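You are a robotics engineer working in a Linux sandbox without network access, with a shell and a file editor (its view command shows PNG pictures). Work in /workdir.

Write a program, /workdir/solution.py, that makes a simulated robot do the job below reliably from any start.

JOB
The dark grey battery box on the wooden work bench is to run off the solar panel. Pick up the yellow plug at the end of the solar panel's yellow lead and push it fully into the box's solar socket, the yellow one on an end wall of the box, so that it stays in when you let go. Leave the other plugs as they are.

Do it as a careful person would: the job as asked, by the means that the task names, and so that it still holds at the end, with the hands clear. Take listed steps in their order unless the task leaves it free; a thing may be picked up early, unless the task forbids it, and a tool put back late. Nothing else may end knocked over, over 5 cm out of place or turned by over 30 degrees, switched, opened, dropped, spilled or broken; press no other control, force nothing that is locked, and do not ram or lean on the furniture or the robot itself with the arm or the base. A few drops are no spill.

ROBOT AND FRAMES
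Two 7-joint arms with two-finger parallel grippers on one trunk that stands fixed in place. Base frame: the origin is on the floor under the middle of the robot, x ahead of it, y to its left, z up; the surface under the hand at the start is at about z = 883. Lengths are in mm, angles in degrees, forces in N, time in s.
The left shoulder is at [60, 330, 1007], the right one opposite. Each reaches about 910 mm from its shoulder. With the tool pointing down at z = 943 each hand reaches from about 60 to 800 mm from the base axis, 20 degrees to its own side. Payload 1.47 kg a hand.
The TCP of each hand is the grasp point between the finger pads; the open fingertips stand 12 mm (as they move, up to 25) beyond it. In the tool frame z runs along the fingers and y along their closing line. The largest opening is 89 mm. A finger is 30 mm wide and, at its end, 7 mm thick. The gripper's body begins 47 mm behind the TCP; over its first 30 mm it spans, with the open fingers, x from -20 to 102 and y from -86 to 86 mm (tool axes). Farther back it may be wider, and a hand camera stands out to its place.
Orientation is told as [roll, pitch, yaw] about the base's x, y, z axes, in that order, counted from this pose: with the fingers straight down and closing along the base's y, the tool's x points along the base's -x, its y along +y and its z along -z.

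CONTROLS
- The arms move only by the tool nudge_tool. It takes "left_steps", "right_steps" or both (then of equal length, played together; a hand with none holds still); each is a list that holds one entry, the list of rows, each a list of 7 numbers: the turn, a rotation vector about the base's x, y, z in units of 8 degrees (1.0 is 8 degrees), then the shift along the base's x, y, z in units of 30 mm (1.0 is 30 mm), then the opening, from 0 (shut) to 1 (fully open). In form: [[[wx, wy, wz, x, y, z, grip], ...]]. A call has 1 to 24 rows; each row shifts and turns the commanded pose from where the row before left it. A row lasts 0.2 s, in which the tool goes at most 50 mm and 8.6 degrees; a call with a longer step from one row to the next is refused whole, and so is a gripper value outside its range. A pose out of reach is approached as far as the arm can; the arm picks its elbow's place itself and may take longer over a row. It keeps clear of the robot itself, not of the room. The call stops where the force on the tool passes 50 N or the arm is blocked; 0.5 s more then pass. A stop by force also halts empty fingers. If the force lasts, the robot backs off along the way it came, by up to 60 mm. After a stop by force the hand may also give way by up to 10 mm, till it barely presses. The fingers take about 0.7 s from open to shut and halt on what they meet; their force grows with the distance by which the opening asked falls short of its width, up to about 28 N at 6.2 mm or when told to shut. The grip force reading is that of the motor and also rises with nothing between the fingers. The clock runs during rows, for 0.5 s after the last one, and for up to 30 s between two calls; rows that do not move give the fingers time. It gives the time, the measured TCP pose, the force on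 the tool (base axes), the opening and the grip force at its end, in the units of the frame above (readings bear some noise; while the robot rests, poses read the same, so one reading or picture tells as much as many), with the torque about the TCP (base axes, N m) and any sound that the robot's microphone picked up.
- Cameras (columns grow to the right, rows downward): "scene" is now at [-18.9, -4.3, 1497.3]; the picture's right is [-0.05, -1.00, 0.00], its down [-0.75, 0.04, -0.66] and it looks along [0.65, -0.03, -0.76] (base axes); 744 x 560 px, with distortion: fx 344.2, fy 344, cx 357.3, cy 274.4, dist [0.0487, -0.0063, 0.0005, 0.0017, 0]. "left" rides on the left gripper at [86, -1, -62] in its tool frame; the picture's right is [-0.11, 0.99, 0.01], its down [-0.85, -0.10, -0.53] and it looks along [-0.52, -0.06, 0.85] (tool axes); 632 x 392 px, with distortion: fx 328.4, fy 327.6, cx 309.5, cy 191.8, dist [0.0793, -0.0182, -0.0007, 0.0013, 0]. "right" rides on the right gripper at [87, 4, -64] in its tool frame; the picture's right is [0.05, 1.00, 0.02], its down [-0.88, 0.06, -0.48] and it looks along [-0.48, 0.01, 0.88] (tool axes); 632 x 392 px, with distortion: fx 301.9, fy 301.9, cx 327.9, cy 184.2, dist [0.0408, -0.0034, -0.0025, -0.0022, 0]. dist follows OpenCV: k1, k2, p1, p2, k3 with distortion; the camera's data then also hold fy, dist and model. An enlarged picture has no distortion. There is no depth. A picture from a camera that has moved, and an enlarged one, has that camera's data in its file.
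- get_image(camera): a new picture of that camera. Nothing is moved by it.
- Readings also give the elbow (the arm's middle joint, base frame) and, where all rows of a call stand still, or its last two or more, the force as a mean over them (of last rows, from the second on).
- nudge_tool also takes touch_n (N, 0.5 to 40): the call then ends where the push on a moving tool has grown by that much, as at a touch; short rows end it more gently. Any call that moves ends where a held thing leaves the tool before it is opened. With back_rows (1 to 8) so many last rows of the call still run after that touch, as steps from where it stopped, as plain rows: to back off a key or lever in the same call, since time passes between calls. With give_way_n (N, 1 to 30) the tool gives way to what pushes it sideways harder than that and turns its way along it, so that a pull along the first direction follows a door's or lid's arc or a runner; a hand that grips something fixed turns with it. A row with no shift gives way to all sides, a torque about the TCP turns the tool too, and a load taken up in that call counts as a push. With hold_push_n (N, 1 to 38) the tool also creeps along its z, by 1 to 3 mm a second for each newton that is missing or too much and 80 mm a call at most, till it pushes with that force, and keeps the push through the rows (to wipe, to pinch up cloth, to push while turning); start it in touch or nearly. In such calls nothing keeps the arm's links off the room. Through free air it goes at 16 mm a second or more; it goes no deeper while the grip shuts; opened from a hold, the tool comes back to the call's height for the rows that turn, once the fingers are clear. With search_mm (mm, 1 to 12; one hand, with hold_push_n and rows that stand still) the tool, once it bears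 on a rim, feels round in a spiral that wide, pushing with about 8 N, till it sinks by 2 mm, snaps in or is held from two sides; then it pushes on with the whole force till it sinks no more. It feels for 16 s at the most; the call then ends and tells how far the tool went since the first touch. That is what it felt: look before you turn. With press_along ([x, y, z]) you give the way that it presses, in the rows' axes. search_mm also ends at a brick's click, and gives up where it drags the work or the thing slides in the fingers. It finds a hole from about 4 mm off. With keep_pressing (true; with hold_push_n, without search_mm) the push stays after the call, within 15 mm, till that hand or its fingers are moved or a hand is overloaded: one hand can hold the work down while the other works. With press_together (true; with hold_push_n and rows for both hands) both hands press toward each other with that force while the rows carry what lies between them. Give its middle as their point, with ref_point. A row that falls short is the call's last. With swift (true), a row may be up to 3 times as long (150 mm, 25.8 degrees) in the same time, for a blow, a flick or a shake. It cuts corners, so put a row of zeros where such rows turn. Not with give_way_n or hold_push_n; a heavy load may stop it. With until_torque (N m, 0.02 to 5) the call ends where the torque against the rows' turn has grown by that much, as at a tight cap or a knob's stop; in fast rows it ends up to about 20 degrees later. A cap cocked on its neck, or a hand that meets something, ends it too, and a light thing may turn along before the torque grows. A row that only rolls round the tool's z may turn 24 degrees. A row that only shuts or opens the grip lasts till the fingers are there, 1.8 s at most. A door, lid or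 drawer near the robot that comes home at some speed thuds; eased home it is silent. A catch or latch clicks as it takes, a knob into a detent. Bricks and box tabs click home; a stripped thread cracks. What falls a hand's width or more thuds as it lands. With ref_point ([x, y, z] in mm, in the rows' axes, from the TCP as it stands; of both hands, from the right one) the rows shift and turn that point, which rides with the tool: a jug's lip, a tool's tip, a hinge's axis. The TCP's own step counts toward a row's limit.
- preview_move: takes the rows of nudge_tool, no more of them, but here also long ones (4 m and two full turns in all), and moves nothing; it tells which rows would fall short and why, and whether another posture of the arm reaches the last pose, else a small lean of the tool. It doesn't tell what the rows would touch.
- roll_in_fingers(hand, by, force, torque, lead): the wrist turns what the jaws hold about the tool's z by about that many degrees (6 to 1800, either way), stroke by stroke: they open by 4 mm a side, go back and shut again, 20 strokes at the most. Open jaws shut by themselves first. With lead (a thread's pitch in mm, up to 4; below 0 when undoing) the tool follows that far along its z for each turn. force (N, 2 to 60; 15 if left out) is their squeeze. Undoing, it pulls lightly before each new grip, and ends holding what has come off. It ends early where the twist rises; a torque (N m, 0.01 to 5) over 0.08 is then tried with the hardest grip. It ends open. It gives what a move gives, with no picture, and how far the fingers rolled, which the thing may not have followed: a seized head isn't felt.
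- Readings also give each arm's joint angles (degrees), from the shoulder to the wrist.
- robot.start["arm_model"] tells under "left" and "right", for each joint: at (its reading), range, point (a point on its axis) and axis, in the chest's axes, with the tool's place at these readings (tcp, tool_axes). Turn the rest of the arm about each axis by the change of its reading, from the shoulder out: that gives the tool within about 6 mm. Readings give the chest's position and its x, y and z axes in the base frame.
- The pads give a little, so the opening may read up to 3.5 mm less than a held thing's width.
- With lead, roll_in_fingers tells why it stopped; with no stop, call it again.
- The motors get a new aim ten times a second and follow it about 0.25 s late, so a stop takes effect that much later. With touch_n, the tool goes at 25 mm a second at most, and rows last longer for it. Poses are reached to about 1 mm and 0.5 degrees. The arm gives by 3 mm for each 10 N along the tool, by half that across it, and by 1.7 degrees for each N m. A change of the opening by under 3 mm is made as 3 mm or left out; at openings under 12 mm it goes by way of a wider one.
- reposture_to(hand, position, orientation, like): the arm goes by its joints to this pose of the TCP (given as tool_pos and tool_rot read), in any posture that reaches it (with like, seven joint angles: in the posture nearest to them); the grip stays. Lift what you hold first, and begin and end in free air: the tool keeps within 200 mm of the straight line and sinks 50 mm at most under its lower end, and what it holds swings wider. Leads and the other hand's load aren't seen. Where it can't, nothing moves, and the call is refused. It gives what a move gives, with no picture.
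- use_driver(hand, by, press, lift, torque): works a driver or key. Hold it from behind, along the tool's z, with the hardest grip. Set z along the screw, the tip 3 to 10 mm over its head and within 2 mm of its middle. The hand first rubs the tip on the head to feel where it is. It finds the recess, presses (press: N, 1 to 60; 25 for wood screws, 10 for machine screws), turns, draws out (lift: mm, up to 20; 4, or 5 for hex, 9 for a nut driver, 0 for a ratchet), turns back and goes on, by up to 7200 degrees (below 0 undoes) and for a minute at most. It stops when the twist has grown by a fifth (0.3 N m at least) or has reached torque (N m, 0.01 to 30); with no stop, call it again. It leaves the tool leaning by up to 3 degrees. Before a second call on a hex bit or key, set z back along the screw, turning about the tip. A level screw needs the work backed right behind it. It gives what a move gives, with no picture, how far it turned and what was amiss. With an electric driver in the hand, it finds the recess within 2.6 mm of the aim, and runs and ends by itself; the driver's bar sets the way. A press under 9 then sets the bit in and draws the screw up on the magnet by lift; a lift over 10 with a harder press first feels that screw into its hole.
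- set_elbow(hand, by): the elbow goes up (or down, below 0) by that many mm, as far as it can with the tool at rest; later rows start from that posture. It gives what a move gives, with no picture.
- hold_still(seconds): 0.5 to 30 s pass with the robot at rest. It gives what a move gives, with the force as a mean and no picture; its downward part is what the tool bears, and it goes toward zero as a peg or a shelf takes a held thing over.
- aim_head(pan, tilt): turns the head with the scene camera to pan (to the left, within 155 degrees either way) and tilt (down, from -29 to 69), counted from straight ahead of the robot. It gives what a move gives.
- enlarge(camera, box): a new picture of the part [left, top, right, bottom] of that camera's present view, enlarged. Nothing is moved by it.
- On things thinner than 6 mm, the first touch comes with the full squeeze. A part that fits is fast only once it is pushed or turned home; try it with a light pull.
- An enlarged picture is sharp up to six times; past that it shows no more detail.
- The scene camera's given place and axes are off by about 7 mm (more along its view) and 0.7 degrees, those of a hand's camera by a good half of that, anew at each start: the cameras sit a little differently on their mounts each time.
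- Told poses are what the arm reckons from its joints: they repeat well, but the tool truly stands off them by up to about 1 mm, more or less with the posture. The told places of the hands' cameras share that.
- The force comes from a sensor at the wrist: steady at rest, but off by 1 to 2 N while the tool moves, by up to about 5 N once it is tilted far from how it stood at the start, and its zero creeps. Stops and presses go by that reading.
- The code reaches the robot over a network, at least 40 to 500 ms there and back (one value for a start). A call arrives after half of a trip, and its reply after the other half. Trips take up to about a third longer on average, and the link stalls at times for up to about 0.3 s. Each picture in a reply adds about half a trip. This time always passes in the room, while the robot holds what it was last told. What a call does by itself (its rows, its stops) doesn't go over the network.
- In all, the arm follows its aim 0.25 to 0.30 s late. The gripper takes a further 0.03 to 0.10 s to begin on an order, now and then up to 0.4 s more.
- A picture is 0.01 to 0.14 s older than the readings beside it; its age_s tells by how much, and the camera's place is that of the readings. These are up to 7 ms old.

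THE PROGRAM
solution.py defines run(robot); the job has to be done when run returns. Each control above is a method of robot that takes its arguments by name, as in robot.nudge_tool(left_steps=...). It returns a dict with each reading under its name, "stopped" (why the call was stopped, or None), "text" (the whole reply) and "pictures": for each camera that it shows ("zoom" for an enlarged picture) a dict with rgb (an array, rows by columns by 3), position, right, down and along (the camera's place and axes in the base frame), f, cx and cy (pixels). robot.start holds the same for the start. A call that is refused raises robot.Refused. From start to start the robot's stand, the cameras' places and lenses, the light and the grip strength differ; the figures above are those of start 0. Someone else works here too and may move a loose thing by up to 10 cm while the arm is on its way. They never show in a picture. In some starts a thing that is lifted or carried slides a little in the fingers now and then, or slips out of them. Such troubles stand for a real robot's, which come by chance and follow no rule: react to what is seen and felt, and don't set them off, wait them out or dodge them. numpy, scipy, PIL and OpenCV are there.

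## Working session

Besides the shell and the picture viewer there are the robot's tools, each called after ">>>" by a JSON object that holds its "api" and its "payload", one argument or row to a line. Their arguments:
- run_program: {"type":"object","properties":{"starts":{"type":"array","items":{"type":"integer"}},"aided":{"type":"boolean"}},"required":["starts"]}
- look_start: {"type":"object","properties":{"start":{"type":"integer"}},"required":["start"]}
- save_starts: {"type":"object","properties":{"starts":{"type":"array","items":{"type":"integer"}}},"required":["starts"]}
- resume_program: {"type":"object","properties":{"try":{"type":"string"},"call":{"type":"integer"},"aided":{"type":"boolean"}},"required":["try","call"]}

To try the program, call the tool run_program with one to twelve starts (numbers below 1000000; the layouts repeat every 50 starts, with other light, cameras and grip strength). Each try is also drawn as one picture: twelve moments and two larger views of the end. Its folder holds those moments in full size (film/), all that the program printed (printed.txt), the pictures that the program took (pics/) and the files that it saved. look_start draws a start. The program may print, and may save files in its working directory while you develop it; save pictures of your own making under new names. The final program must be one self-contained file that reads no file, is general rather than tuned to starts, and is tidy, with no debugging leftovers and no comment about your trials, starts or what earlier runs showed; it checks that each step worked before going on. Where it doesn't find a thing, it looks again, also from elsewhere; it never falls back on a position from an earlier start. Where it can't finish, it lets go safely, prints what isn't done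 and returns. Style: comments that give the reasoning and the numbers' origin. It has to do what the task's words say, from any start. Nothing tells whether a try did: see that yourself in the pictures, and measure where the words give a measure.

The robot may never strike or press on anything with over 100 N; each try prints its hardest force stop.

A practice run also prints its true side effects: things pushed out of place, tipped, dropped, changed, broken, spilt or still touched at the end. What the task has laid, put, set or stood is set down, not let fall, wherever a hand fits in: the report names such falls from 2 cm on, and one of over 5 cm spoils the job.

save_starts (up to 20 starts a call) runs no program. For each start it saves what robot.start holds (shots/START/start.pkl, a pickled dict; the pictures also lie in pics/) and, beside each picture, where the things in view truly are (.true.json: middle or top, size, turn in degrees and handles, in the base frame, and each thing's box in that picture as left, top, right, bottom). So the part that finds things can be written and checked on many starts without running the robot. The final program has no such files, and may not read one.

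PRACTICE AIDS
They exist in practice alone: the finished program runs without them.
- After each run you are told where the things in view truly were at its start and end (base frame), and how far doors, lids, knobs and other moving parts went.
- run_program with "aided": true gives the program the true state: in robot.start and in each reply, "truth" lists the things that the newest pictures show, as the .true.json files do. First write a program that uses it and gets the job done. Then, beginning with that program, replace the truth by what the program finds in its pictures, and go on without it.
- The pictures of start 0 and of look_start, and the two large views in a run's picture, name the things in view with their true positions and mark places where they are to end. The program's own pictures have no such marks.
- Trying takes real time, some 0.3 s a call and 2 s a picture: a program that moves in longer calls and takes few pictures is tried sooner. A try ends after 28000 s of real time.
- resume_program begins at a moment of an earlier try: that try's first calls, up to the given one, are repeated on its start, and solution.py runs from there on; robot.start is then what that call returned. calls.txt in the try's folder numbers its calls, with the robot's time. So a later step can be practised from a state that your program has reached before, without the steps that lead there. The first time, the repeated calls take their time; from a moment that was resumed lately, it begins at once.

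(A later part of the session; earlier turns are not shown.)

View /workdir/pics/final12.png

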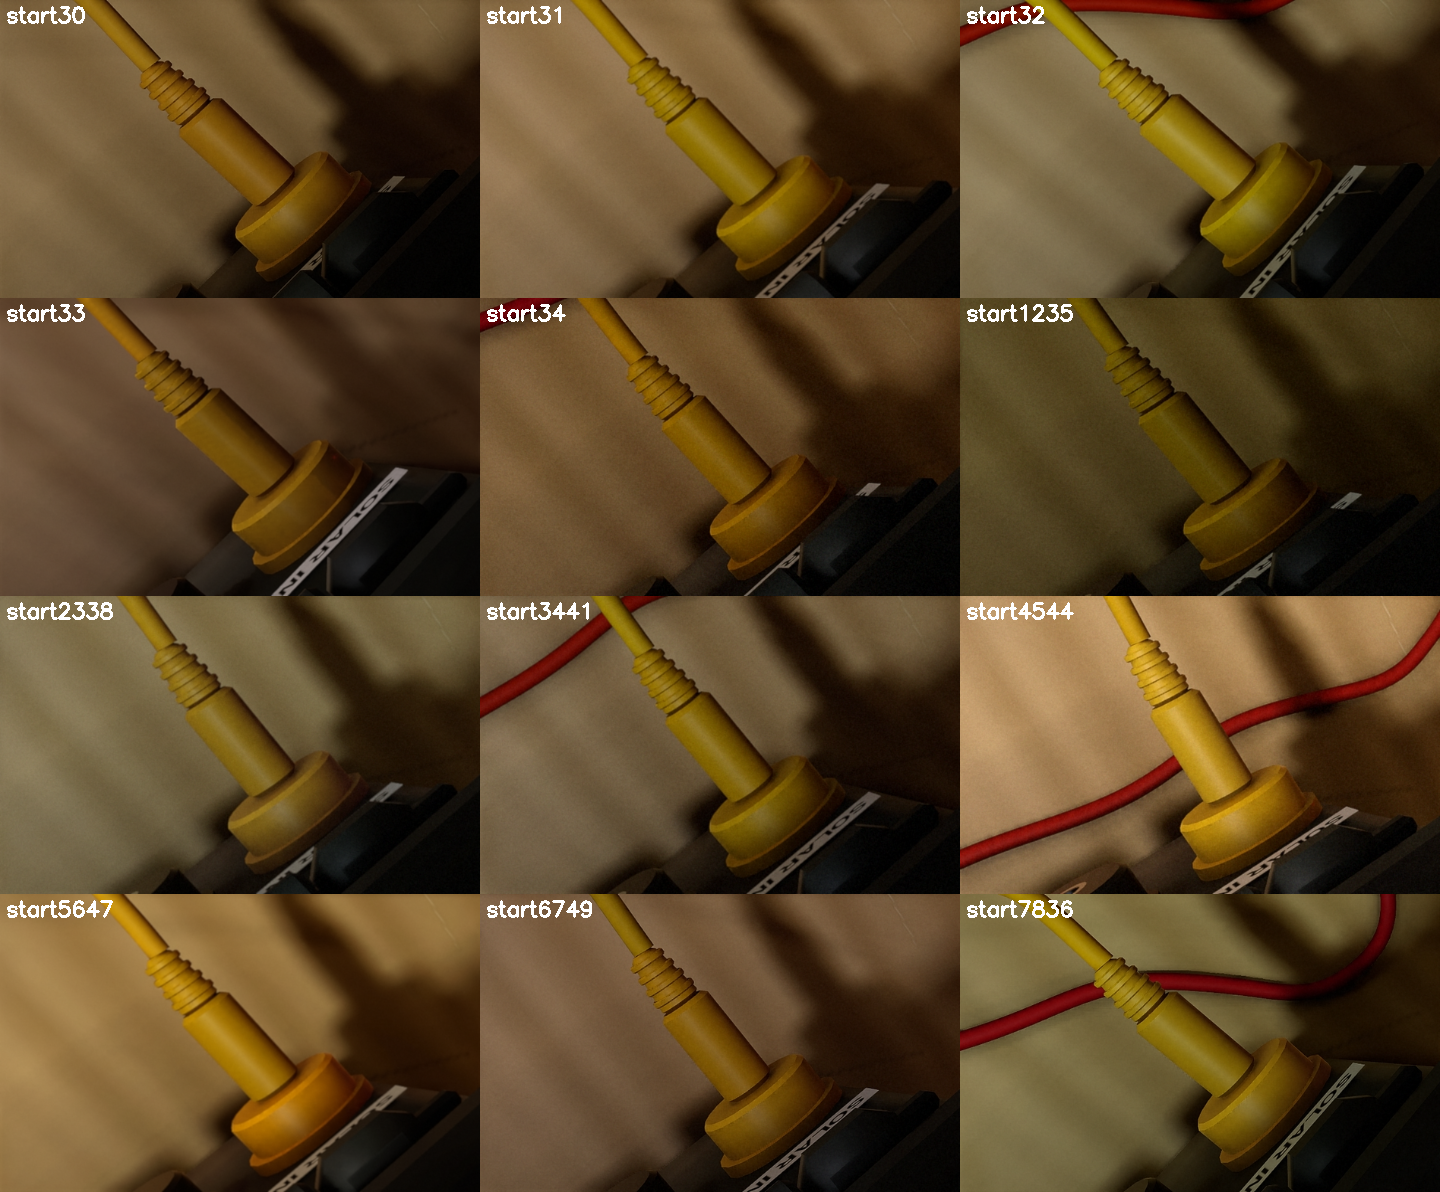

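View /workdir/runs/035_start7836/film.png

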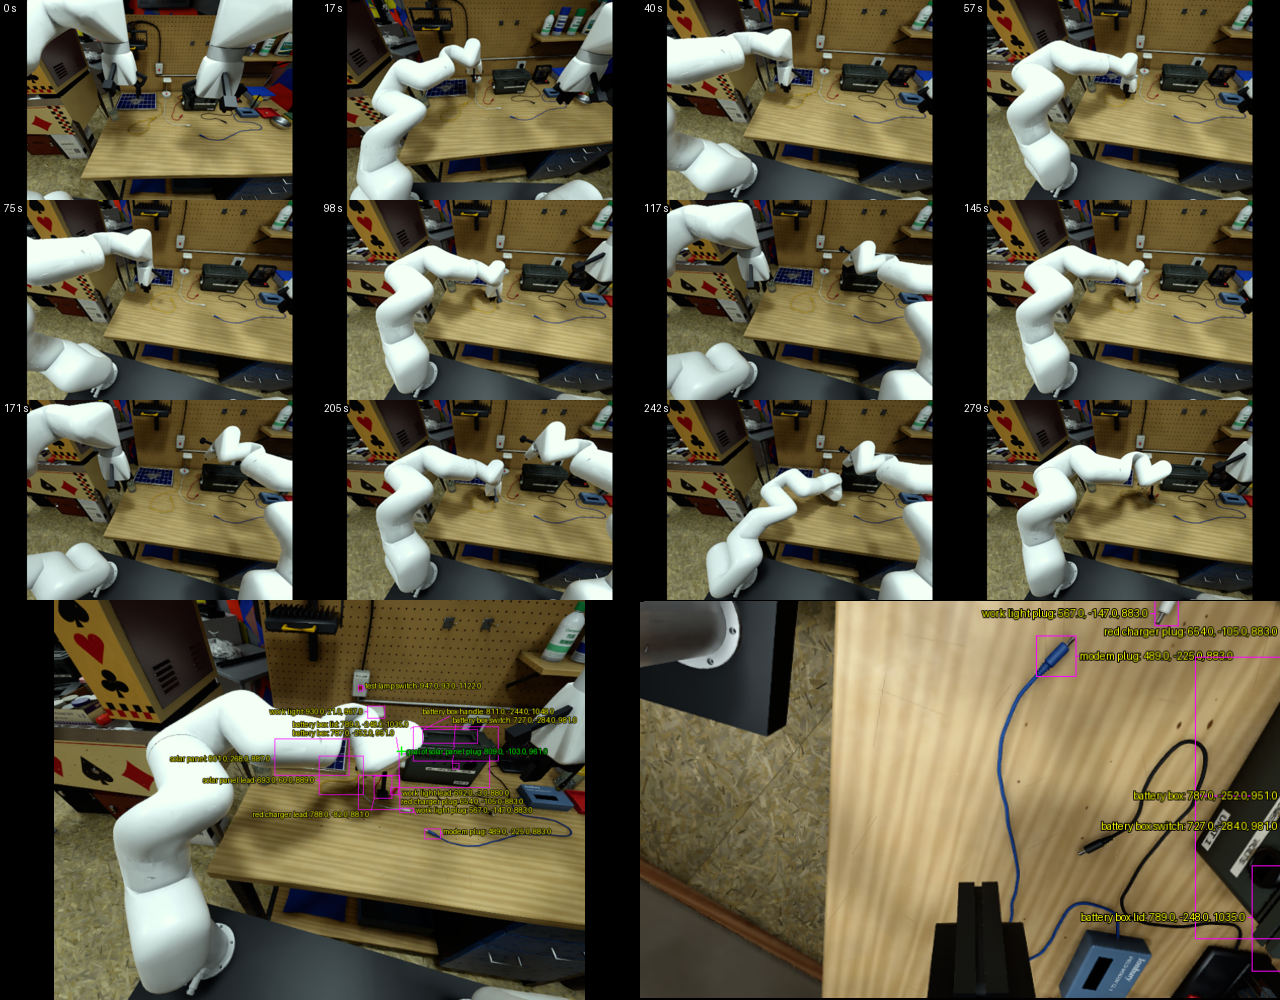

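>>> {"api": "run_program", "payload": {
  "starts": [91537,120439,233340,345242,456143,567045,678946,789848,890703,901608,912517,923426]
}}

```text
start 91537: the program ran to its end; ended at 180 s after 107 calls; force stops 0; side effects: none; picture: runs/036_start91537/film.png
truly, at the start (base frame, mm): solar panel plug middle [544.0, 106.0, 895.0], turned -120.0 degrees; battery box solar socket middle [750.0, -107.0, 957.0], turned 0.0 degrees; modem plug middle [440.0, -181.0, 895.0], turned 33.0 degrees; work light plug middle [536.0, -74.0, 895.0], turned -173.0 degrees; battery box switch middle [647.0, -272.0, 992.0], turned to -13.0 degrees (shut -13.0, open 13.0); solar panel lead middle [582.0, 173.0, 892.0]; battery box lid middle [713.0, -243.0, 1047.0], turned to -0.0 degrees (shut 0.0, open 112.0); red charger plug middle [577.0, -91.0, 895.0], turned 135.0 degrees; battery box handle middle [735.0, -242.0, 1060.0], turned to -0.0 degrees (shut 0.0, open 90.0); work light lead middle [646.0, 30.0, 892.0]
truly, at the end (base frame, mm): solar panel plug middle [749.0, -93.0, 957.0], turned -33.0 degrees; battery box solar socket middle [749.0, -112.0, 957.0], turned 1.0 degrees; work light plug middle [536.0, -74.0, 895.0], turned -173.0 degrees; work light lead middle [646.0, 30.0, 892.0]; red charger plug middle [577.0, -91.0, 895.0], turned 135.0 degrees; solar panel lead middle [657.0, 79.0, 903.0]; red charger lead middle [771.0, -48.0, 892.0]; modem plug middle [440.0, -181.0, 895.0], turned 33.0 degrees; battery box middle [712.0, -252.0, 962.0], turned -89.0 degrees; battery box switch middle [649.0, -279.0, 992.0], turned to -13.0 degrees (shut -13.0, open 13.0); battery box lid middle [714.0, -249.0, 1047.0], turned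 to -0.0 degrees (shut 0.0, open 112.0); battery box handle middle [736.0, -248.0, 1060.0], turned to -0.0 degrees (shut 0.0, open 90.0); work light switch middle [868.0, 8.0, 917.0], turned to -13.0 degrees (shut -13.0, open 13.0); work light middle [883.0, 8.0, 979.0], turned -90.0 degrees; fan plug middle [581.0, -362.0, 896.0], turned -131.0 degrees; solar panel middle [782.0, 268.0, 898.0], turned -90.0 degrees
truly, parts that move: battery box switch turns from -13 (shut) to 13 (open) degrees: -13 at the start, -13 to -13 on the way, -13 at the end; battery box lid turns from 0 (shut) to 112 (open) degrees: -0 at the start, -0 to -0 on the way, -0 at the end; battery box handle turns from 0 (shut) to 90 (open) degrees: -0 at the start, -0 to -0 on the way, -0 at the end; battery box latch turns from 0 (shut) to 80 (open) degrees: -0 at the start, -0 to -0 on the way, -0 at the end; work light switch turns from -13 (shut) to 13 (open) degrees: -13 at the start, -13 to -13 on the way, -13 at the end; test lamp switch turns from -13 (shut) to 13 (open) degrees: -13 at the start, -13 to -13 on the way, -13 at the end
Laying the plug where it can be picked up.
Done: the yellow plug is home in the solar socket.

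start 120439: the program ran to its end; ended at 174 s after 89 calls; force stops 0; side effects: none; picture: runs/036_start120439/film.png
truly, at the start (base frame, mm): solar panel plug middle [568.0, 44.0, 881.0], turned -121.0 degrees; battery box solar socket middle [767.0, -201.0, 943.0], turned -3.0 degrees; modem plug middle [474.0, -251.0, 881.0], turned -24.0 degrees; work light plug middle [488.0, -159.0, 881.0], turned 148.0 degrees; red charger plug middle [568.0, -184.0, 881.0], turned 141.0 degrees; battery box switch middle [655.0, -361.0, 978.0], turned to -13.0 degrees (shut -13.0, open 13.0)
truly, at the end (base frame, mm): solar panel plug middle [768.0, -182.0, 943.0], turned -11.0 degrees; battery box solar socket middle [767.0, -201.0, 943.0], turned -3.0 degrees; work light lead middle [665.0, -63.0, 878.0]; solar panel lead middle [678.0, -13.0, 888.0]; red charger plug middle [568.0, -184.0, 881.0], turned 141.0 degrees; work light plug middle [488.0, -159.0, 881.0], turned 148.0 degrees; modem plug middle [474.0, -251.0, 881.0], turned -24.0 degrees; red charger lead middle [776.0, -150.0, 878.0]; battery box middle [721.0, -338.0, 948.0], turned -93.0 degrees; battery box switch middle [655.0, -360.0, 978.0], turned to -13.0 degrees (shut -13.0, open 13.0); battery box lid middle [723.0, -335.0, 1033.0], turned to -0.0 degrees (shut 0.0, open 112.0); battery box handle middle [745.0, -335.0, 1046.0], turned to -0.0 degrees (shut 0.0, open 90.0); work light switch middle [892.0, -93.0, 903.0], turned to -13.0 degrees (shut -13.0, open 13.0); work light middle [907.0, -94.0, 965.0], turned -93.0 degrees; fan plug middle [526.0, -414.0, 881.0], turned -160.0 degrees; solar panel middle [820.0, 171.0, 884.0], turned -93.0 degrees
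truly, parts that move: battery box switch turns from -13 (shut) to 13 (open) degrees: -13 at the start, -13 to -13 on the way, -13 at the end; battery box lid turns from 0 (shut) to 112 (open) degrees: -0 at the start, -0 to -0 on the way, -0 at the end; battery box handle turns from 0 (shut) to 90 (open) degrees: -0 at the start, -0 to -0 on the way, -0 at the end; work light switch turns from -13 (shut) to 13 (open) degrees: -13 at the start, -13 to -13 on the way, -13 at the end; test lamp switch turns from -13 (shut) to 13 (open) degrees: -13 at the start, -13 to -13 on the way, -13 at the end
Laying the plug where it can be picked up.
Done: the yellow plug is home in the solar socket.

start 233340: the program ran to its end; ended at 104 s after 76 calls; force stops 0; side effects: none; picture: runs/036_start233340/film.png
truly, at the start (base frame, mm): solar panel plug middle [553.0, 55.0, 887.0], turned -76.0 degrees; battery box solar socket middle [777.0, -101.0, 950.0], turned 2.0 degrees; solar panel lead middle [565.0, 129.0, 884.0]; water glass middle [584.0, 395.0, 932.0], turned -136.0 degrees; modem plug middle [489.0, -218.0, 887.0], turned -24.0 degrees
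truly, at the end (base frame, mm): solar panel plug middle [776.0, -81.0, 949.0], turned -158.0 degrees; battery box solar socket middle [777.0, -101.0, 950.0], turned 2.0 degrees; work light plug middle [556.0, -62.0, 887.0], turned -179.0 degrees; solar panel lead middle [671.0, 76.0, 894.0]; red charger plug middle [617.0, -87.0, 887.0], turned -122.0 degrees; work light lead middle [690.0, -10.0, 887.0]; red charger lead middle [757.0, -59.0, 884.0]; battery box middle [744.0, -241.0, 955.0], turned -88.0 degrees; modem plug middle [489.0, -218.0, 887.0], turned -24.0 degrees; battery box switch middle [680.0, -269.0, 985.0], turned to -13.0 degrees (shut -13.0, open 13.0); battery box lid middle [745.0, -238.0, 1039.0], turned to -0.0 degrees (shut 0.0, open 112.0); fan plug middle [559.0, -279.0, 887.0], turned -147.0 degrees; battery box handle middle [767.0, -236.0, 1052.0], turned to -0.0 degrees (shut 0.0, open 90.0); work light switch middle [892.0, 19.0, 909.0], turned to -13.0 degrees (shut -13.0, open 13.0); work light middle [907.0, 19.0, 971.0], turned -88.0 degrees; solar panel middle [796.0, 275.0, 891.0], turned -88.0 degrees
truly, parts that move: battery box switch turns from -13 (shut) to 13 (open) degrees: -13 at the start, -13 to -13 on the way, -13 at the end; battery box lid turns from 0 (shut) to 112 (open) degrees: -0 at the start, -0 to -0 on the way, -0 at the end; work light switch turns from -13 (shut) to 13 (open) degrees: -13 at the start, -13 to -13 on the way, -13 at the end; battery box handle turns from 0 (shut) to 90 (open) degrees: -0 at the start, -0 to -0 on the way, -0 at the end; test lamp switch turns from -13 (shut) to 13 (open) degrees: -13 at the start, -13 to -13 on the way, -13 at the end
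Done: the yellow plug is home in the solar socket.

start 345242: the program ran to its end; ended at 107 s after 66 calls; force stops 0; side effects: none; picture: runs/036_start345242/film.png
truly, at the start (base frame, mm): solar panel plug middle [576.0, 76.0, 880.0], turned -99.0 degrees; battery box solar socket middle [745.0, -138.0, 943.0], turned -3.0 degrees; modem plug middle [434.0, -186.0, 880.0], turned -57.0 degrees; work light plug middle [485.0, -129.0, 880.0], turned 167.0 degrees; battery box switch middle [634.0, -297.0, 978.0], turned to -13.0 degrees (shut -13.0, open 13.0); fan plug middle [506.0, -349.0, 880.0], turned -125.0 degrees; battery box lid middle [701.0, -272.0, 1032.0], turned to -0.0 degrees (shut 0.0, open 112.0); red charger plug middle [583.0, -119.0, 880.0], turned -116.0 degrees; battery box handle middle [723.0, -272.0, 1045.0], turned to -0.0 degrees (shut 0.0, open 90.0); solar panel lead middle [594.0, 121.0, 877.0]; battery box middle [699.0, -275.0, 948.0], turned -93.0 degrees; modem lead middle [456.0, -458.0, 877.0]; test lamp head middle [796.0, 235.0, 1342.0], turned to -0.0 degrees (shut 0.0, open 75.0)
truly, at the end (base frame, mm): solar panel plug middle [746.0, -118.0, 943.0], turned -178.0 degrees; battery box solar socket middle [745.0, -137.0, 943.0], turned -3.0 degrees; work light lead middle [641.0, -17.0, 878.0]; solar panel lead middle [660.0, 42.0, 888.0]; red charger plug middle [583.0, -119.0, 880.0], turned -116.0 degrees; work light plug middle [485.0, -129.0, 880.0], turned 167.0 degrees; red charger lead middle [726.0, -101.0, 878.0]; modem plug middle [434.0, -186.0, 880.0], turned -57.0 degrees; battery box middle [699.0, -275.0, 948.0], turned -93.0 degrees; battery box switch middle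 [634.0, -297.0, 978.0], turned to -13.0 degrees (shut -13.0, open 13.0); battery box lid middle [701.0, -272.0, 1032.0], turned to -0.0 degrees (shut 0.0, open 112.0); battery box handle middle [724.0, -271.0, 1045.0], turned to -0.0 degrees (shut 0.0, open 90.0); work light switch middle [870.0, -29.0, 903.0], turned to -13.0 degrees (shut -13.0, open 13.0); work light middle [885.0, -29.0, 964.0], turned -93.0 degrees; fan plug middle [506.0, -349.0, 880.0], turned -125.0 degrees; solar panel middle [797.0, 235.0, 884.0], turned -93.0 degrees
truly, parts that move: battery box switch turns from -13 (shut) to 13 (open) degrees: -13 at the start, -13 to -13 on the way, -13 at the end; battery box lid turns from 0 (shut) to 112 (open) degrees: -0 at the start, -0 to -0 on the way, -0 at the end; battery box handle turns from 0 (shut) to 90 (open) degrees: -0 at the start, -0 to -0 on the way, -0 at the end; test lamp head turns from 0 (shut) to 75 (open) degrees: -0 at the start, -0 to -0 on the way, -0 at the end; work light switch turns from -13 (shut) to 13 (open) degrees: -13 at the start, -13 to -13 on the way, -13 at the end; test lamp switch turns from -13 (shut) to 13 (open) degrees: -13 at the start, -13 to -13 on the way, -13 at the end
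Done: the yellow plug is home in the solar socket.

start 456143: the program ran to its end; ended at 189 s after 124 calls; force stops 0; side effects: none; picture: runs/036_start456143/film.png
truly, at the start (base frame, mm): solar panel plug middle [593.0, 103.0, 888.0], turned -73.0 degrees; battery box solar socket middle [759.0, -122.0, 950.0], turned 1.0 degrees; work light plug middle [465.0, -64.0, 887.0], turned 136.0 degrees; modem plug middle [476.0, -237.0, 887.0], turned -55.0 degrees; red charger plug middle [544.0, -88.0, 887.0], turned 119.0 degrees; fan plug middle [528.0, -325.0, 887.0], turned 141.0 degrees; battery box switch middle [659.0, -289.0, 985.0], turned to -13.0 degrees (shut -13.0, open 13.0); battery box lid middle [725.0, -259.0, 1039.0], turned to -0.0 degrees (shut 0.0, open 112.0); solar panel lead middle [573.0, 131.0, 884.0]; battery box handle middle [747.0, -257.0, 1052.0], turned to -0.0 degrees (shut 0.0, open 90.0); battery box middle [723.0, -262.0, 955.0], turned -89.0 degrees; work light lead middle [655.0, -11.0, 884.0]; test lamp head middle [784.0, 254.0, 1348.0], turned to -0.0 degrees (shut 0.0, open 75.0)
truly, at the end (base frame, mm): solar panel plug middle [758.0, -108.0, 950.0], turned -174.0 degrees; battery box solar socket middle [759.0, -127.0, 950.0], turned 2.0 degrees; red charger plug middle [544.0, -88.0, 887.0], turned 119.0 degrees; work light lead middle [655.0, -11.0, 884.0]; solar panel lead middle [660.0, 56.0, 894.0]; work light plug middle [465.0, -64.0, 887.0], turned 136.0 degrees; red charger lead middle [768.0, -84.0, 885.0]; battery box middle [725.0, -268.0, 955.0], turned -88.0 degrees; modem plug middle [476.0, -237.0, 887.0], turned -55.0 degrees; battery box switch middle [662.0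, -296.0, 985.0], turned to -13.0 degrees (shut -13.0, open 13.0); battery box lid middle [727.0, -265.0, 1039.0], turned to -0.0 degrees (shut 0.0, open 112.0); battery box handle middle [749.0, -263.0, 1052.0], turned to -0.0 degrees (shut 0.0, open 90.0); work light switch middle [876.0, -5.0, 910.0], turned to -13.0 degrees (shut -13.0, open 13.0); work light middle [891.0, -5.0, 971.0], turned -89.0 degrees; fan plug middle [528.0, -325.0, 887.0], turned 141.0 degrees; solar panel middle [786.0, 254.0, 891.0], turned -89.0 degrees
truly, parts that move: battery box switch turns from -13 (shut) to 13 (open) degrees: -13 at the start, -13 to -13 on the way, -13 at the end; battery box lid turns from 0 (shut) to 112 (open) degrees: -0 at the start, -0 to -0 on the way, -0 at the end; battery box handle turns from 0 (shut) to 90 (open) degrees: -0 at the start, -0 to -0 on the way, -0 at the end; test lamp head turns from 0 (shut) to 75 (open) degrees: -0 at the start, -0 to -0 on the way, -0 at the end; work light switch turns from -13 (shut) to 13 (open) degrees: -13 at the start, -13 to -13 on the way, -13 at the end; test lamp switch turns from -13 (shut) to 13 (open) degrees: -13 at the start, -13 to -13 on the way, -13 at the end
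Laying the plug where it can be picked up.
Setback: the fingers did not get a proper hold.
Laying the plug where it can be picked up.
Done: the yellow plug is home in the solar socket.

start 567045: the program ran to its end; ended at 146 s after 95 calls; force stops 0; side effects: none; picture: runs/036_start567045/film.png
truly, at the start (base frame, mm): solar panel plug middle [591.0, 131.0, 888.0], turned -123.0 degrees; battery box solar socket middle [782.0, -81.0, 950.0], turned 3.0 degrees; modem plug middle [499.0, -158.0, 888.0], turned -14.0 degrees; work light plug middle [523.0, -98.0, 888.0], turned 167.0 degrees; battery box switch middle [688.0, -251.0, 985.0], turned to -13.0 degrees (shut -13.0, open 13.0); solar panel lead middle [594.0, 189.0, 885.0]; battery box lid middle [752.0, -219.0, 1040.0], turned to -0.0 degrees (shut 0.0, open 112.0)
truly, at the end (base frame, mm): solar panel plug middle [781.0, -62.0, 950.0], turned -142.0 degrees; battery box solar socket middle [782.0, -81.0, 950.0], turned 3.0 degrees; work light lead middle [671.0, 36.0, 885.0]; solar panel lead middle [679.0, 101.0, 894.0]; work light plug middle [523.0, -98.0, 888.0], turned 167.0 degrees; red charger plug middle [637.0, -116.0, 888.0], turned -143.0 degrees; modem plug middle [499.0, -158.0, 888.0], turned -14.0 degrees; red charger lead middle [777.0, -52.0, 885.0]; battery box middle [751.0, -222.0, 955.0], turned -87.0 degrees; battery box switch middle [688.0, -251.0, 985.0], turned to -13.0 degrees (shut -13.0, open 13.0); battery box lid middle [752.0, -219.0, 1040.0], turned to -0.0 degrees (shut 0.0, open 112.0); battery box handle middle [774.0, -217.0, 1053.0], turned to -0.0 degrees (shut 0.0, open 90.0); work light switch middle [896.0, 39.0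, 910.0], turned to -13.0 degrees (shut -13.0, open 13.0); work light middle [911.0, 40.0, 972.0], turned -87.0 degrees; fan plug middle [570.0, -351.0, 888.0], turned -136.0 degrees; solar panel middle [797.0, 295.0, 891.0], turned -87.0 degrees
truly, parts that move: battery box switch turns from -13 (shut) to 13 (open) degrees: -13 at the start, -13 to -13 on the way, -13 at the end; battery box lid turns from 0 (shut) to 112 (open) degrees: -0 at the start, -0 to -0 on the way, -0 at the end; work light switch turns from -13 (shut) to 13 (open) degrees: -13 at the start, -13 to -13 on the way, -13 at the end; test lamp switch turns from -13 (shut) to 13 (open) degrees: -13 at the start, -13 to -13 on the way, -13 at the end; battery box handle turns from 0 (shut) to 90 (open) degrees: -0 at the start, -0 to -0 on the way, -0 at the end; test lamp head turns from 0 (shut) to 75 (open) degrees: -0 at the start, -0 to -0 on the way, -0 at the end
Laying the plug where it can be picked up.
Done: the yellow plug is home in the solar socket.

start 678946: the program ran to its end; ended at 175 s after 120 calls; force stops 0; side effects: none; picture: runs/036_start678946/film.png
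truly, at the start (base frame, mm): solar panel plug middle [477.0, 84.0, 879.0], turned -54.0 degrees; battery box solar socket middle [746.0, -72.0, 941.0], turned 4.0 degrees; modem plug middle [444.0, -182.0, 879.0], turned 30.0 degrees; battery box switch middle [655.0, -244.0, 976.0], turned to -13.0 degrees (shut -13.0, open 13.0); fan plug middle [511.0, -306.0, 879.0], turned 144.0 degrees; work light plug middle [526.0, -17.0, 879.0], turned 173.0 degrees; battery box lid middle [719.0, -210.0, 1031.0], turned to -0.0 degrees (shut 0.0, open 112.0); solar panel lead middle [556.0, 170.0, 876.0]; red charger plug middle [595.0, -69.0, 879.0], turned -165.0 degrees; battery box handle middle [741.0, -208.0, 1044.0], turned to -0.0 degrees (shut 0.0, open 90.0); test lamp head middle [751.0, 304.0, 1340.0], turned to -0.0 degrees (shut 0.0, open 75.0); water glass middle [528.0, 416.0, 923.0], turned -72.0 degrees
truly, at the end (base frame, mm): solar panel plug middle [745.0, -52.0, 941.0], turned -81.0 degrees; battery box solar socket middle [746.0, -72.0, 941.0], turned 4.0 degrees; work light plug middle [529.0, -30.0, 879.0], turned 175.0 degrees; work light lead middle [634.0, 66.0, 876.0]; solar panel lead middle [643.0, 112.0, 887.0]; red charger plug middle [595.0, -69.0, 879.0], turned -165.0 degrees; red charger lead middle [743.0, -19.0, 876.0]; modem plug middle [444.0, -182.0, 879.0], turned 30.0 degrees; battery box middle [718.0, -214.0, 946.0], turned -86.0 degrees; battery box switch middle [655.0, -243.0, 976.0], turned to -13.0 degrees (shut -13.0, open 13.0); battery box lid middle [719.0, -210.0, 1031.0], turned to -0.0 degrees (shut 0.0, open 112.0); battery box handle middle [741.0, -207.0, 1044.0], turned to -0.0 degrees (shut 0.0,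 open 90.0); work light switch middle [857.0, 51.0, 901.0], turned to -13.0 degrees (shut -13.0, open 13.0); fan plug middle [511.0, -306.0, 879.0], turned 144.0 degrees; work light middle [872.0, 52.0, 963.0], turned -86.0 degrees; solar panel middle [753.0, 305.0, 882.0], turned -86.0 degrees
truly, parts that move: battery box switch turns from -13 (shut) to 13 (open) degrees: -13 at the start, -13 to -13 on the way, -13 at the end; battery box lid turns from 0 (shut) to 112 (open) degrees: -0 at the start, -0 to -0 on the way, -0 at the end; battery box handle turns from 0 (shut) to 90 (open) degrees: -0 at the start, -0 to -0 on the way, -0 at the end; test lamp head turns from 0 (shut) to 75 (open) degrees: -0 at the start, -0 to -0 on the way, -0 at the end; test lamp switch turns from -13 (shut) to 13 (open) degrees: -13 at the start, -13 to -13 on the way, -13 at the end; work light switch turns from -13 (shut) to 13 (open) degrees: -13 at the start, -13 to -13 on the way, -13 at the end
Laying the plug where it can be picked up.
Laying the plug where it can be picked up.
Done: the yellow plug is home in the solar socket.

start 789848: the program ran to its end; ended at 125 s after 83 calls; force stops 0; side effects: none; picture: runs/036_start789848/film.png
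truly, at the start (base frame, mm): solar panel plug middle [543.0, 112.0, 881.0], turned -83.0 degrees; battery box solar socket middle [755.0, -83.0, 943.0], turned 4.0 degrees; modem plug middle [490.0, -241.0, 881.0], turned -12.0 degrees; work light plug middle [522.0, -58.0, 881.0], turned -166.0 degrees; battery box switch middle [663.0, -255.0, 978.0], turned to -13.0 degrees (shut -13.0, open 13.0); red charger plug middle [579.0, -83.0, 881.0], turned -165.0 degrees; battery box lid middle [727.0, -221.0, 1033.0], turned to -0.0 degrees (shut 0.0, open 112.0); solar panel lead middle [556.0, 173.0, 878.0]; battery box handle middle [749.0, -219.0, 1046.0], turned to -0.0 degrees (shut 0.0, open 90.0); water glass middle [546.0, 407.0, 925.0], turned -95.0 degrees; test lamp head middle [763.0, 293.0, 1342.0], turned to -0.0 degrees (shut 0.0, open 75.0); fan plug middle [602.0, -369.0, 881.0], turned -157.0 degrees; battery box middle [726.0, -225.0, 948.0], turned -86.0 degrees
truly, at the end (base frame, mm): solar panel plug middle [754.0, -67.0, 943.0], turned -131.0 degrees; battery box solar socket middle [755.0, -87.0, 943.0], turned 4.0 degrees; work light lead middle [640.0, 37.0, 878.0]; work light plug middle [522.0, -58.0, 881.0], turned -166.0 degrees; solar panel lead middle [651.0, 98.0, 888.0]; red charger plug middle [579.0, -83.0, 881.0], turned -165.0 degrees; red charger lead middle [749.0, -36.0, 878.0]; battery box middle [726.0, -229.0, 948.0], turned -86.0 degrees; modem plug middle [490.0, -241.0, 881.0], turned -12.0 degrees; battery box switch middle [664.0, -259.0, 978.0], turned to -13.0 degrees (shut -13.0, open 13.0); battery box lid middle [728.0, -225.0, 1033.0], turned to -0.0 degrees (shut 0.0, open 112.0); battery box handle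 middle [750.0, -223.0, 1046.0], turned to -0.0 degrees (shut 0.0, open 90.0); work light switch middle [867.0, 39.0, 903.0], turned to -13.0 degrees (shut -13.0, open 13.0); work light middle [882.0, 40.0, 965.0], turned -86.0 degrees; solar panel middle [764.0, 293.0, 884.0], turned -86.0 degrees; fan plug middle [602.0, -369.0, 881.0], turned -157.0 degrees
truly, parts that move: battery box switch turns from -13 (shut) to 13 (open) degrees: -13 at the start, -13 to -13 on the way, -13 at the end; battery box lid turns from 0 (shut) to 112 (open) degrees: -0 at the start, -0 to -0 on the way, -0 at the end; battery box handle turns from 0 (shut) to 90 (open) degrees: -0 at the start, -0 to -0 on the way, -0 at the end; test lamp head turns from 0 (shut) to 75 (open) degrees: -0 at the start, -0 to -0 on the way, -0 at the end; test lamp switch turns from -13 (shut) to 13 (open) degrees: -13 at the start, -13 to -13 on the way, -13 at the end; work light switch turns from -13 (shut) to 13 (open) degrees: -13 at the start, -13 to -13 on the way, -13 at the end
Done: the yellow plug is home in the solar socket.

start 890703: the program ran to its end; ended at 161 s after 101 calls; force stops 0; side effects: none; picture: runs/036_start890703/film.png
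truly, at the start (base frame, mm): solar panel plug middle [559.0, -63.0, 890.0], turned -87.0 degrees; battery box solar socket middle [730.0, -239.0, 952.0], turned -6.0 degrees; modem plug middle [424.0, -310.0, 890.0], turned -5.0 degrees; work light plug middle [456.0, -148.0, 890.0], turned 141.0 degrees; solar panel lead middle [572.0, 20.0, 887.0]; battery box switch middle [610.0, -392.0, 987.0], turned to -13.0 degrees (shut -13.0, open 13.0); battery box lid middle [678.0, -371.0, 1042.0], turned to -0.0 degrees (shut 0.0, open 112.0); red charger plug middle [584.0, -230.0, 890.0], turned -141.0 degrees; water glass middle [634.0, 280.0, 934.0], turned -68.0 degrees; test lamp head middle [802.0, 130.0, 1351.0], turned to -0.0 degrees (shut 0.0, open 75.0); battery box handle middle [700.0, -372.0, 1055.0], turned to -0.0 degrees (shut 0.0, open 90.0); fan plug middle [503.0, -432.0, 890.0], turned 165.0 degrees
truly, at the end (base frame, mm): solar panel plug middle [732.0, -220.0, 952.0], turned -174.0 degrees; battery box solar socket middle [730.0, -239.0, 952.0], turned -6.0 degrees; work light lead middle [641.0, -119.0, 887.0]; work light plug middle [456.0, -148.0, 890.0], turned 141.0 degrees; solar panel lead middle [656.0, -44.0, 897.0]; red charger plug middle [584.0, -230.0, 890.0], turned -141.0 degrees; red charger lead middle [736.0, -202.0, 887.0]; battery box middle [676.0, -374.0, 957.0], turned -96.0 degrees; modem plug middle [424.0, -310.0, 890.0], turned -5.0 degrees; battery box switch middle [610.0, -392.0, 987.0], turned to -13.0 degrees (shut -13.0, open 13.0); battery box lid middle [678.0, -371.0, 1042.0], turned to -0.0 degrees (shut 0.0, open 112.0); battery box handle middle [701.0, -372.0, 1055.0], turned to -0.0 degrees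 (shut 0.0, open 90.0); work light switch middle [861.0, -138.0, 912.0], turned to -13.0 degrees (shut -13.0, open 13.0); work light middle [875.0, -140.0, 974.0], turned -96.0 degrees; fan plug middle [503.0, -432.0, 890.0], turned 165.0 degrees; solar panel middle [803.0, 130.0, 893.0], turned -96.0 degrees
truly, parts that move: battery box switch turns from -13 (shut) to 13 (open) degrees: -13 at the start, -13 to -13 on the way, -13 at the end; battery box lid turns from 0 (shut) to 112 (open) degrees: -0 at the start, -0 to -0 on the way, -0 at the end; test lamp head turns from 0 (shut) to 75 (open) degrees: -0 at the start, -0 to -0 on the way, -0 at the end; battery box handle turns from 0 (shut) to 90 (open) degrees: -0 at the start, -0 to -0 on the way, -0 at the end; work light switch turns from -13 (shut) to 13 (open) degrees: -13 at the start, -13 to -13 on the way, -13 at the end; test lamp switch turns from -13 (shut) to 13 (open) degrees: -13 at the start, -13 to -13 on the way, -13 at the end
Laying the plug where it can be picked up.
Done: the yellow plug is home in the solar socket.

start 901608: the program ran to its end; ended at 159 s after 105 calls; force stops 0; side effects: none; picture: runs/036_start901608/film.png
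truly, at the start (base frame, mm): solar panel plug middle [518.0, 47.0, 887.0], turned -30.0 degrees; battery box solar socket middle [749.0, -122.0, 949.0], turned 2.0 degrees; solar panel lead middle [557.0, 87.0, 884.0]; work light plug middle [452.0, -64.0, 887.0], turned 132.0 degrees; water glass middle [580.0, 379.0, 931.0], turned -93.0 degrees; test lamp head middle [767.0, 254.0, 1348.0], turned to -0.0 degrees (shut 0.0, open 75.0)
truly, at the end (base frame, mm): solar panel plug middle [748.0, -102.0, 949.0], turned -176.0 degrees; battery box solar socket middle [749.0, -121.0, 949.0], turned 2.0 degrees; work light lead middle [637.0, -16.0, 884.0]; solar panel lead middle [654.0, 52.0, 894.0]; work light plug middle [452.0, -64.0, 887.0], turned 132.0 degrees; red charger plug middle [564.0, -127.0, 887.0], turned -162.0 degrees; red charger lead middle [731.0, -93.0, 884.0]; modem plug middle [510.0, -246.0, 887.0], turned 2.0 degrees; battery box middle [715.0, -262.0, 954.0], turned -88.0 degrees; battery box switch middle [653.0, -290.0, 984.0], turned to -13.0 degrees (shut -13.0, open 13.0); battery box lid middle [717.0, -259.0, 1039.0], turned to -0.0 degrees (shut 0.0, open 112.0); battery box handle middle [739.0, -257.0, 1052.0], turned to -0.0 degrees (shut 0.0, open 90.0); work light switch middle [864.0, -2.0, 909.0], turned to -13.0 degrees (shut -13.0, open 13.0); work light middle [879.0, -2.0, 971.0], turned -88.0 degrees; fan plug middle [523.0, -369.0, 887.0], turned -173.0 degrees; solar panel middle [768.0, 254.0, 890.0], turned -88.0 degrees
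truly, parts that move: test lamp head turns from 0 (shut) to 75 (open) degrees: -0 at the start, -0 to -0 on the way, -0 at the end; battery box switch turns from -13 (shut) to 13 (open) degrees: -13 at the start, -13 to -13 on the way, -13 at the end; battery box lid turns from 0 (shut) to 112 (open) degrees: -0 at the start, -0 to -0 on the way, -0 at the end; battery box handle turns from 0 (shut) to 90 (open) degrees: -0 at the start, -0 to -0 on the way, -0 at the end; work light switch turns from -13 (shut) to 13 (open) degrees: -13 at the start, -13 to -13 on the way, -13 at the end; test lamp switch turns from -13 (shut) to 13 (open) degrees: -13 at the start, -13 to -13 on the way, -13 at the end
Setback: stopped in row 4 (left hand): the held thing left the tool; the commanded pose is now the measured one.
Done: the yellow plug is home in the solar socket.

start 912517: the program ran to its end; ended at 107 s after 77 calls; force stops 0; side effects: none; picture: runs/036_start912517/film.png
truly, at the start (base frame, mm): solar panel plug middle [480.0, 121.0, 882.0], turned -94.0 degrees; battery box solar socket middle [761.0, -65.0, 944.0], turned 3.0 degrees; solar panel lead middle [560.0, 178.0, 879.0]; modem plug middle [482.0, -184.0, 882.0], turned -23.0 degrees; work light plug middle [490.0, -87.0, 882.0], turned 165.0 degrees; water glass middle [525.0, 444.0, 926.0], turned -107.0 degrees; battery box switch middle [666.0, -235.0, 979.0], turned to -13.0 degrees (shut -13.0, open 13.0); red charger plug middle [559.0, -40.0, 882.0], turned -139.0 degrees; battery box lid middle [730.0, -203.0, 1034.0], turned to -0.0 degrees (shut 0.0, open 112.0); battery box handle middle [752.0, -201.0, 1047.0], turned to -0.0 degrees (shut 0.0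, open 90.0)
truly, at the end (base frame, mm): solar panel plug middle [760.0, -46.0, 944.0], turned -173.0 degrees; battery box solar socket middle [761.0, -65.0, 944.0], turned 3.0 degrees; red charger plug middle [559.0, -40.0, 882.0], turned -139.0 degrees; work light lead middle [648.0, 23.0, 879.0]; solar panel lead middle [665.0, 114.0, 889.0]; work light plug middle [490.0, -87.0, 882.0], turned 165.0 degrees; red charger lead middle [725.0, -35.0, 879.0]; battery box middle [729.0, -206.0, 949.0], turned -87.0 degrees; modem plug middle [482.0, -184.0, 882.0], turned -23.0 degrees; battery box switch middle [666.0, -235.0, 979.0], turned to -13.0 degrees (shut -13.0, open 13.0); battery box lid middle [730.0, -203.0, 1034.0], turned to -0.0 degrees (shut 0.0, open 112.0); battery box handle middle [752.0, -201.0, 1047.0], turned to -0.0 degrees (shut 0.0, open 90.0); work light switch middle [875.0, 55.0, 904.0], turned to -13.0 degrees (shut -13.0, open 13.0); work light middle [889.0, 56.0, 966.0], turned -87.0 degrees; solar panel middle [777.0, 311.0, 885.0], turned -87.0 degrees; fan plug middle [612.0, -331.0, 882.0], turned -134.0 degrees
truly, parts that move: battery box switch turns from -13 (shut) to 13 (open) degrees: -13 at the start, -13 to -13 on the way, -13 at the end; battery box lid turns from 0 (shut) to 112 (open) degrees: -0 at the start, -0 to -0 on the way, -0 at the end; battery box handle turns from 0 (shut) to 90 (open) degrees: -0 at the start, -0 to -0 on the way, -0 at the end; test lamp switch turns from -13 (shut) to 13 (open) degrees: -13 at the start, -13 to -13 on the way, -13 at the end; work light switch turns from -13 (shut) to 13 (open) degrees: -13 at the start, -13 to -13 on the way, -13 at the end
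Done: the yellow plug is home in the solar socket.

start 923426: the program ran to its end; ended at 118 s after 73 calls; force stops 0; side effects: none; picture: runs/036_start923426/film.png
truly, at the start (base frame, mm): solar panel plug middle [487.0, 20.0, 877.0], turned -70.0 degrees; battery box solar socket middle [732.0, -151.0, 939.0], turned 2.0 degrees; solar panel lead middle [540.0, 101.0, 874.0]; work light plug middle [478.0, -119.0, 877.0], turned 144.0 degrees; modem plug middle [431.0, -284.0, 877.0], turned 15.0 degrees; water glass middle [530.0, 347.0, 921.0], turned -81.0 degrees; work light lead middle [625.0, -12.0, 874.0]; test lamp head middle [752.0, 225.0, 1338.0], turned to -0.0 degrees (shut 0.0, open 75.0); battery box switch middle [635.0, -319.0, 974.0], turned to -13.0 degrees (shut -13.0, open 13.0); battery box lid middle [700.0, -288.0, 1029.0], turned to -0.0 degrees (shut 0.0, open 112.0); red charger plug middle [558.0, -190.0, 877.0], turned -122.0 degrees
truly, at the end (base frame, mm): solar panel plug middle [732.0, -131.0, 939.0], turned -172.0 degrees; battery box solar socket middle [733.0, -151.0, 939.0], turned 2.0 degrees; work light lead middle [624.0, -12.0, 874.0]; work light plug middle [478.0, -119.0, 877.0], turned 144.0 degrees; solar panel lead middle [632.0, 38.0, 885.0]; red charger plug middle [558.0, -190.0, 877.0], turned -122.0 degrees; red charger lead middle [705.0, -136.0, 874.0]; battery box middle [698.0, -291.0, 944.0], turned -88.0 degrees; modem plug middle [431.0, -284.0, 877.0], turned 15.0 degrees; battery box switch middle [635.0, -319.0, 974.0], turned to -13.0 degrees (shut -13.0, open 13.0); battery box lid middle [700.0, -288.0, 1029.0], turned to -0.0 degrees (shut 0.0, open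 112.0); battery box handle middle [722.0, -286.0, 1042.0], turned to -0.0 degrees (shut 0.0, open 90.0); work light switch middle [848.0, -32.0, 899.0], turned to -13.0 degrees (shut -13.0, open 13.0); work light middle [863.0, -32.0, 961.0], turned -88.0 degrees; solar panel middle [753.0, 225.0, 880.0], turned -88.0 degrees; fan plug middle [551.0, -402.0, 877.0], turned -162.0 degrees
truly, parts that move: test lamp head turns from 0 (shut) to 75 (open) degrees: -0 at the start, -0 to -0 on the way, -0 at the end; battery box switch turns from -13 (shut) to 13 (open) degrees: -13 at the start, -13 to -13 on the way, -13 at the end; battery box lid turns from 0 (shut) to 112 (open) degrees: -0 at the start, -0 to -0 on the way, -0 at the end; battery box handle turns from 0 (shut) to 90 (open) degrees: -0 at the start, -0 to -0 on the way, -0 at the end; test lamp switch turns from -13 (shut) to 13 (open) degrees: -13 at the start, -13 to -13 on the way, -13 at the end; work light switch turns from -13 (shut) to 13 (open) degrees: -13 at the start, -13 to -13 on the way, -13 at the end
Done: the yellow plug is home in the solar socket.
```

```bash
cd /workdir && cmp main.py solution.py && cmp solution.py runs/036_start923426/solution.py && echo same && grep -H Setback runs/035_*/printed.txt runs/036_*/printed.txt | cut -c1-130
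python - <<'E'
import glob,cv2,numpy as np
ims=[]
for d in sorted(glob.glob('runs/036_*'),key=lambda s:int(s.split('start')[1])):
    f=sorted(glob.glob(d+'/pics/*.png'))[-1]
    im=cv2.resize(cv2.imread(f),(480,298))
    cv2.putText(im,d.split('_')[1],(6,22),0,0.7,(255,255,255),2)
    ims.append(im)
cv2.imwrite('pics/final12b.png',np.vstack([np.hstack(ims[i:i+3]) for i in range(0,12,3)]))
E
```

```text
same
runs/035_start3441/printed.txt:Setback: stopped in row 6 (left hand): the held thing left the tool; the commanded pose is now the 
runs/035_start5647/printed.txt:Setback: the plug has slid too far in the fingers.
runs/035_start6749/printed.txt:Setback: stopped in row 4 (left hand): the held thing left the tool; the commanded pose is now the 
runs/035_start6749/printed.txt:Setback: stopped in row 4 (left hand): the held thing left the tool; the commanded pose is now the 
runs/035_start7836/printed.txt:Setback: stopped in row 4 (left hand): the held thing left the tool; the commanded pose is now the 
runs/035_start7836/printed.txt:Setback: stopped in row 4 (left hand): the held thing left the tool; the commanded pose is now the 
runs/036_start456143/printed.txt:Setback: the fingers did not get a proper hold.
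runs/036_start901608/printed.txt:Setback: stopped in row 4 (left hand): the held thing left the tool; the commanded pose is now th
```

View /workdir/pics/final12b.png

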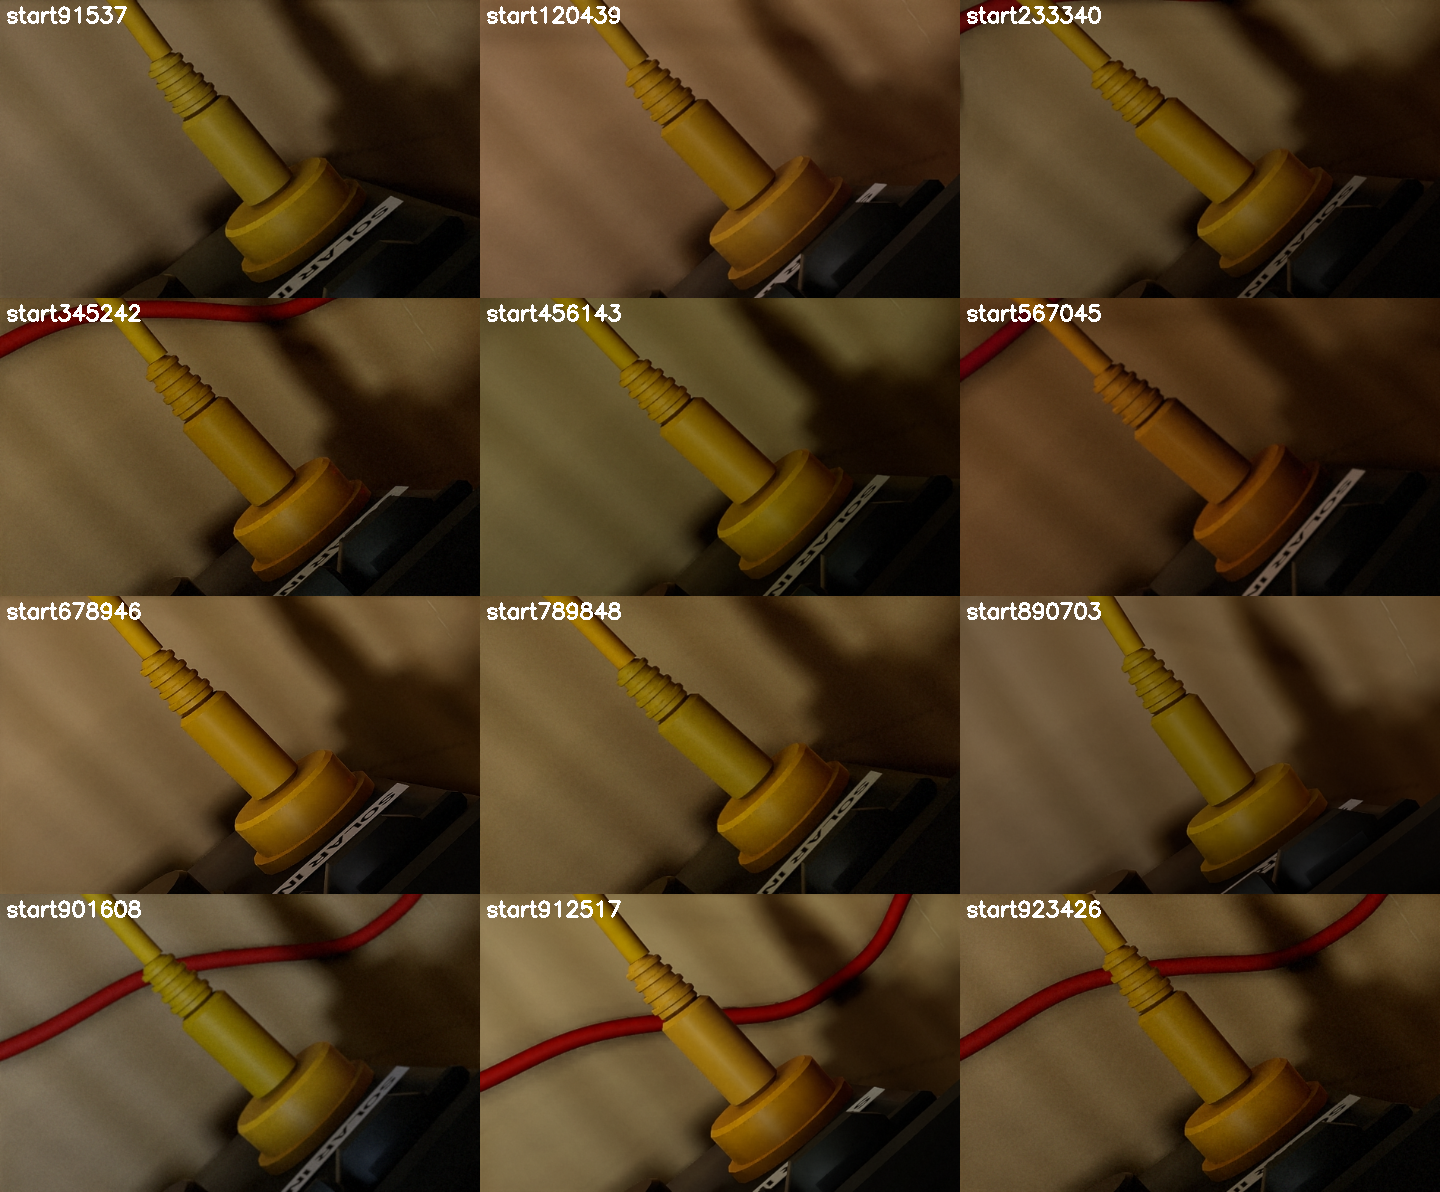

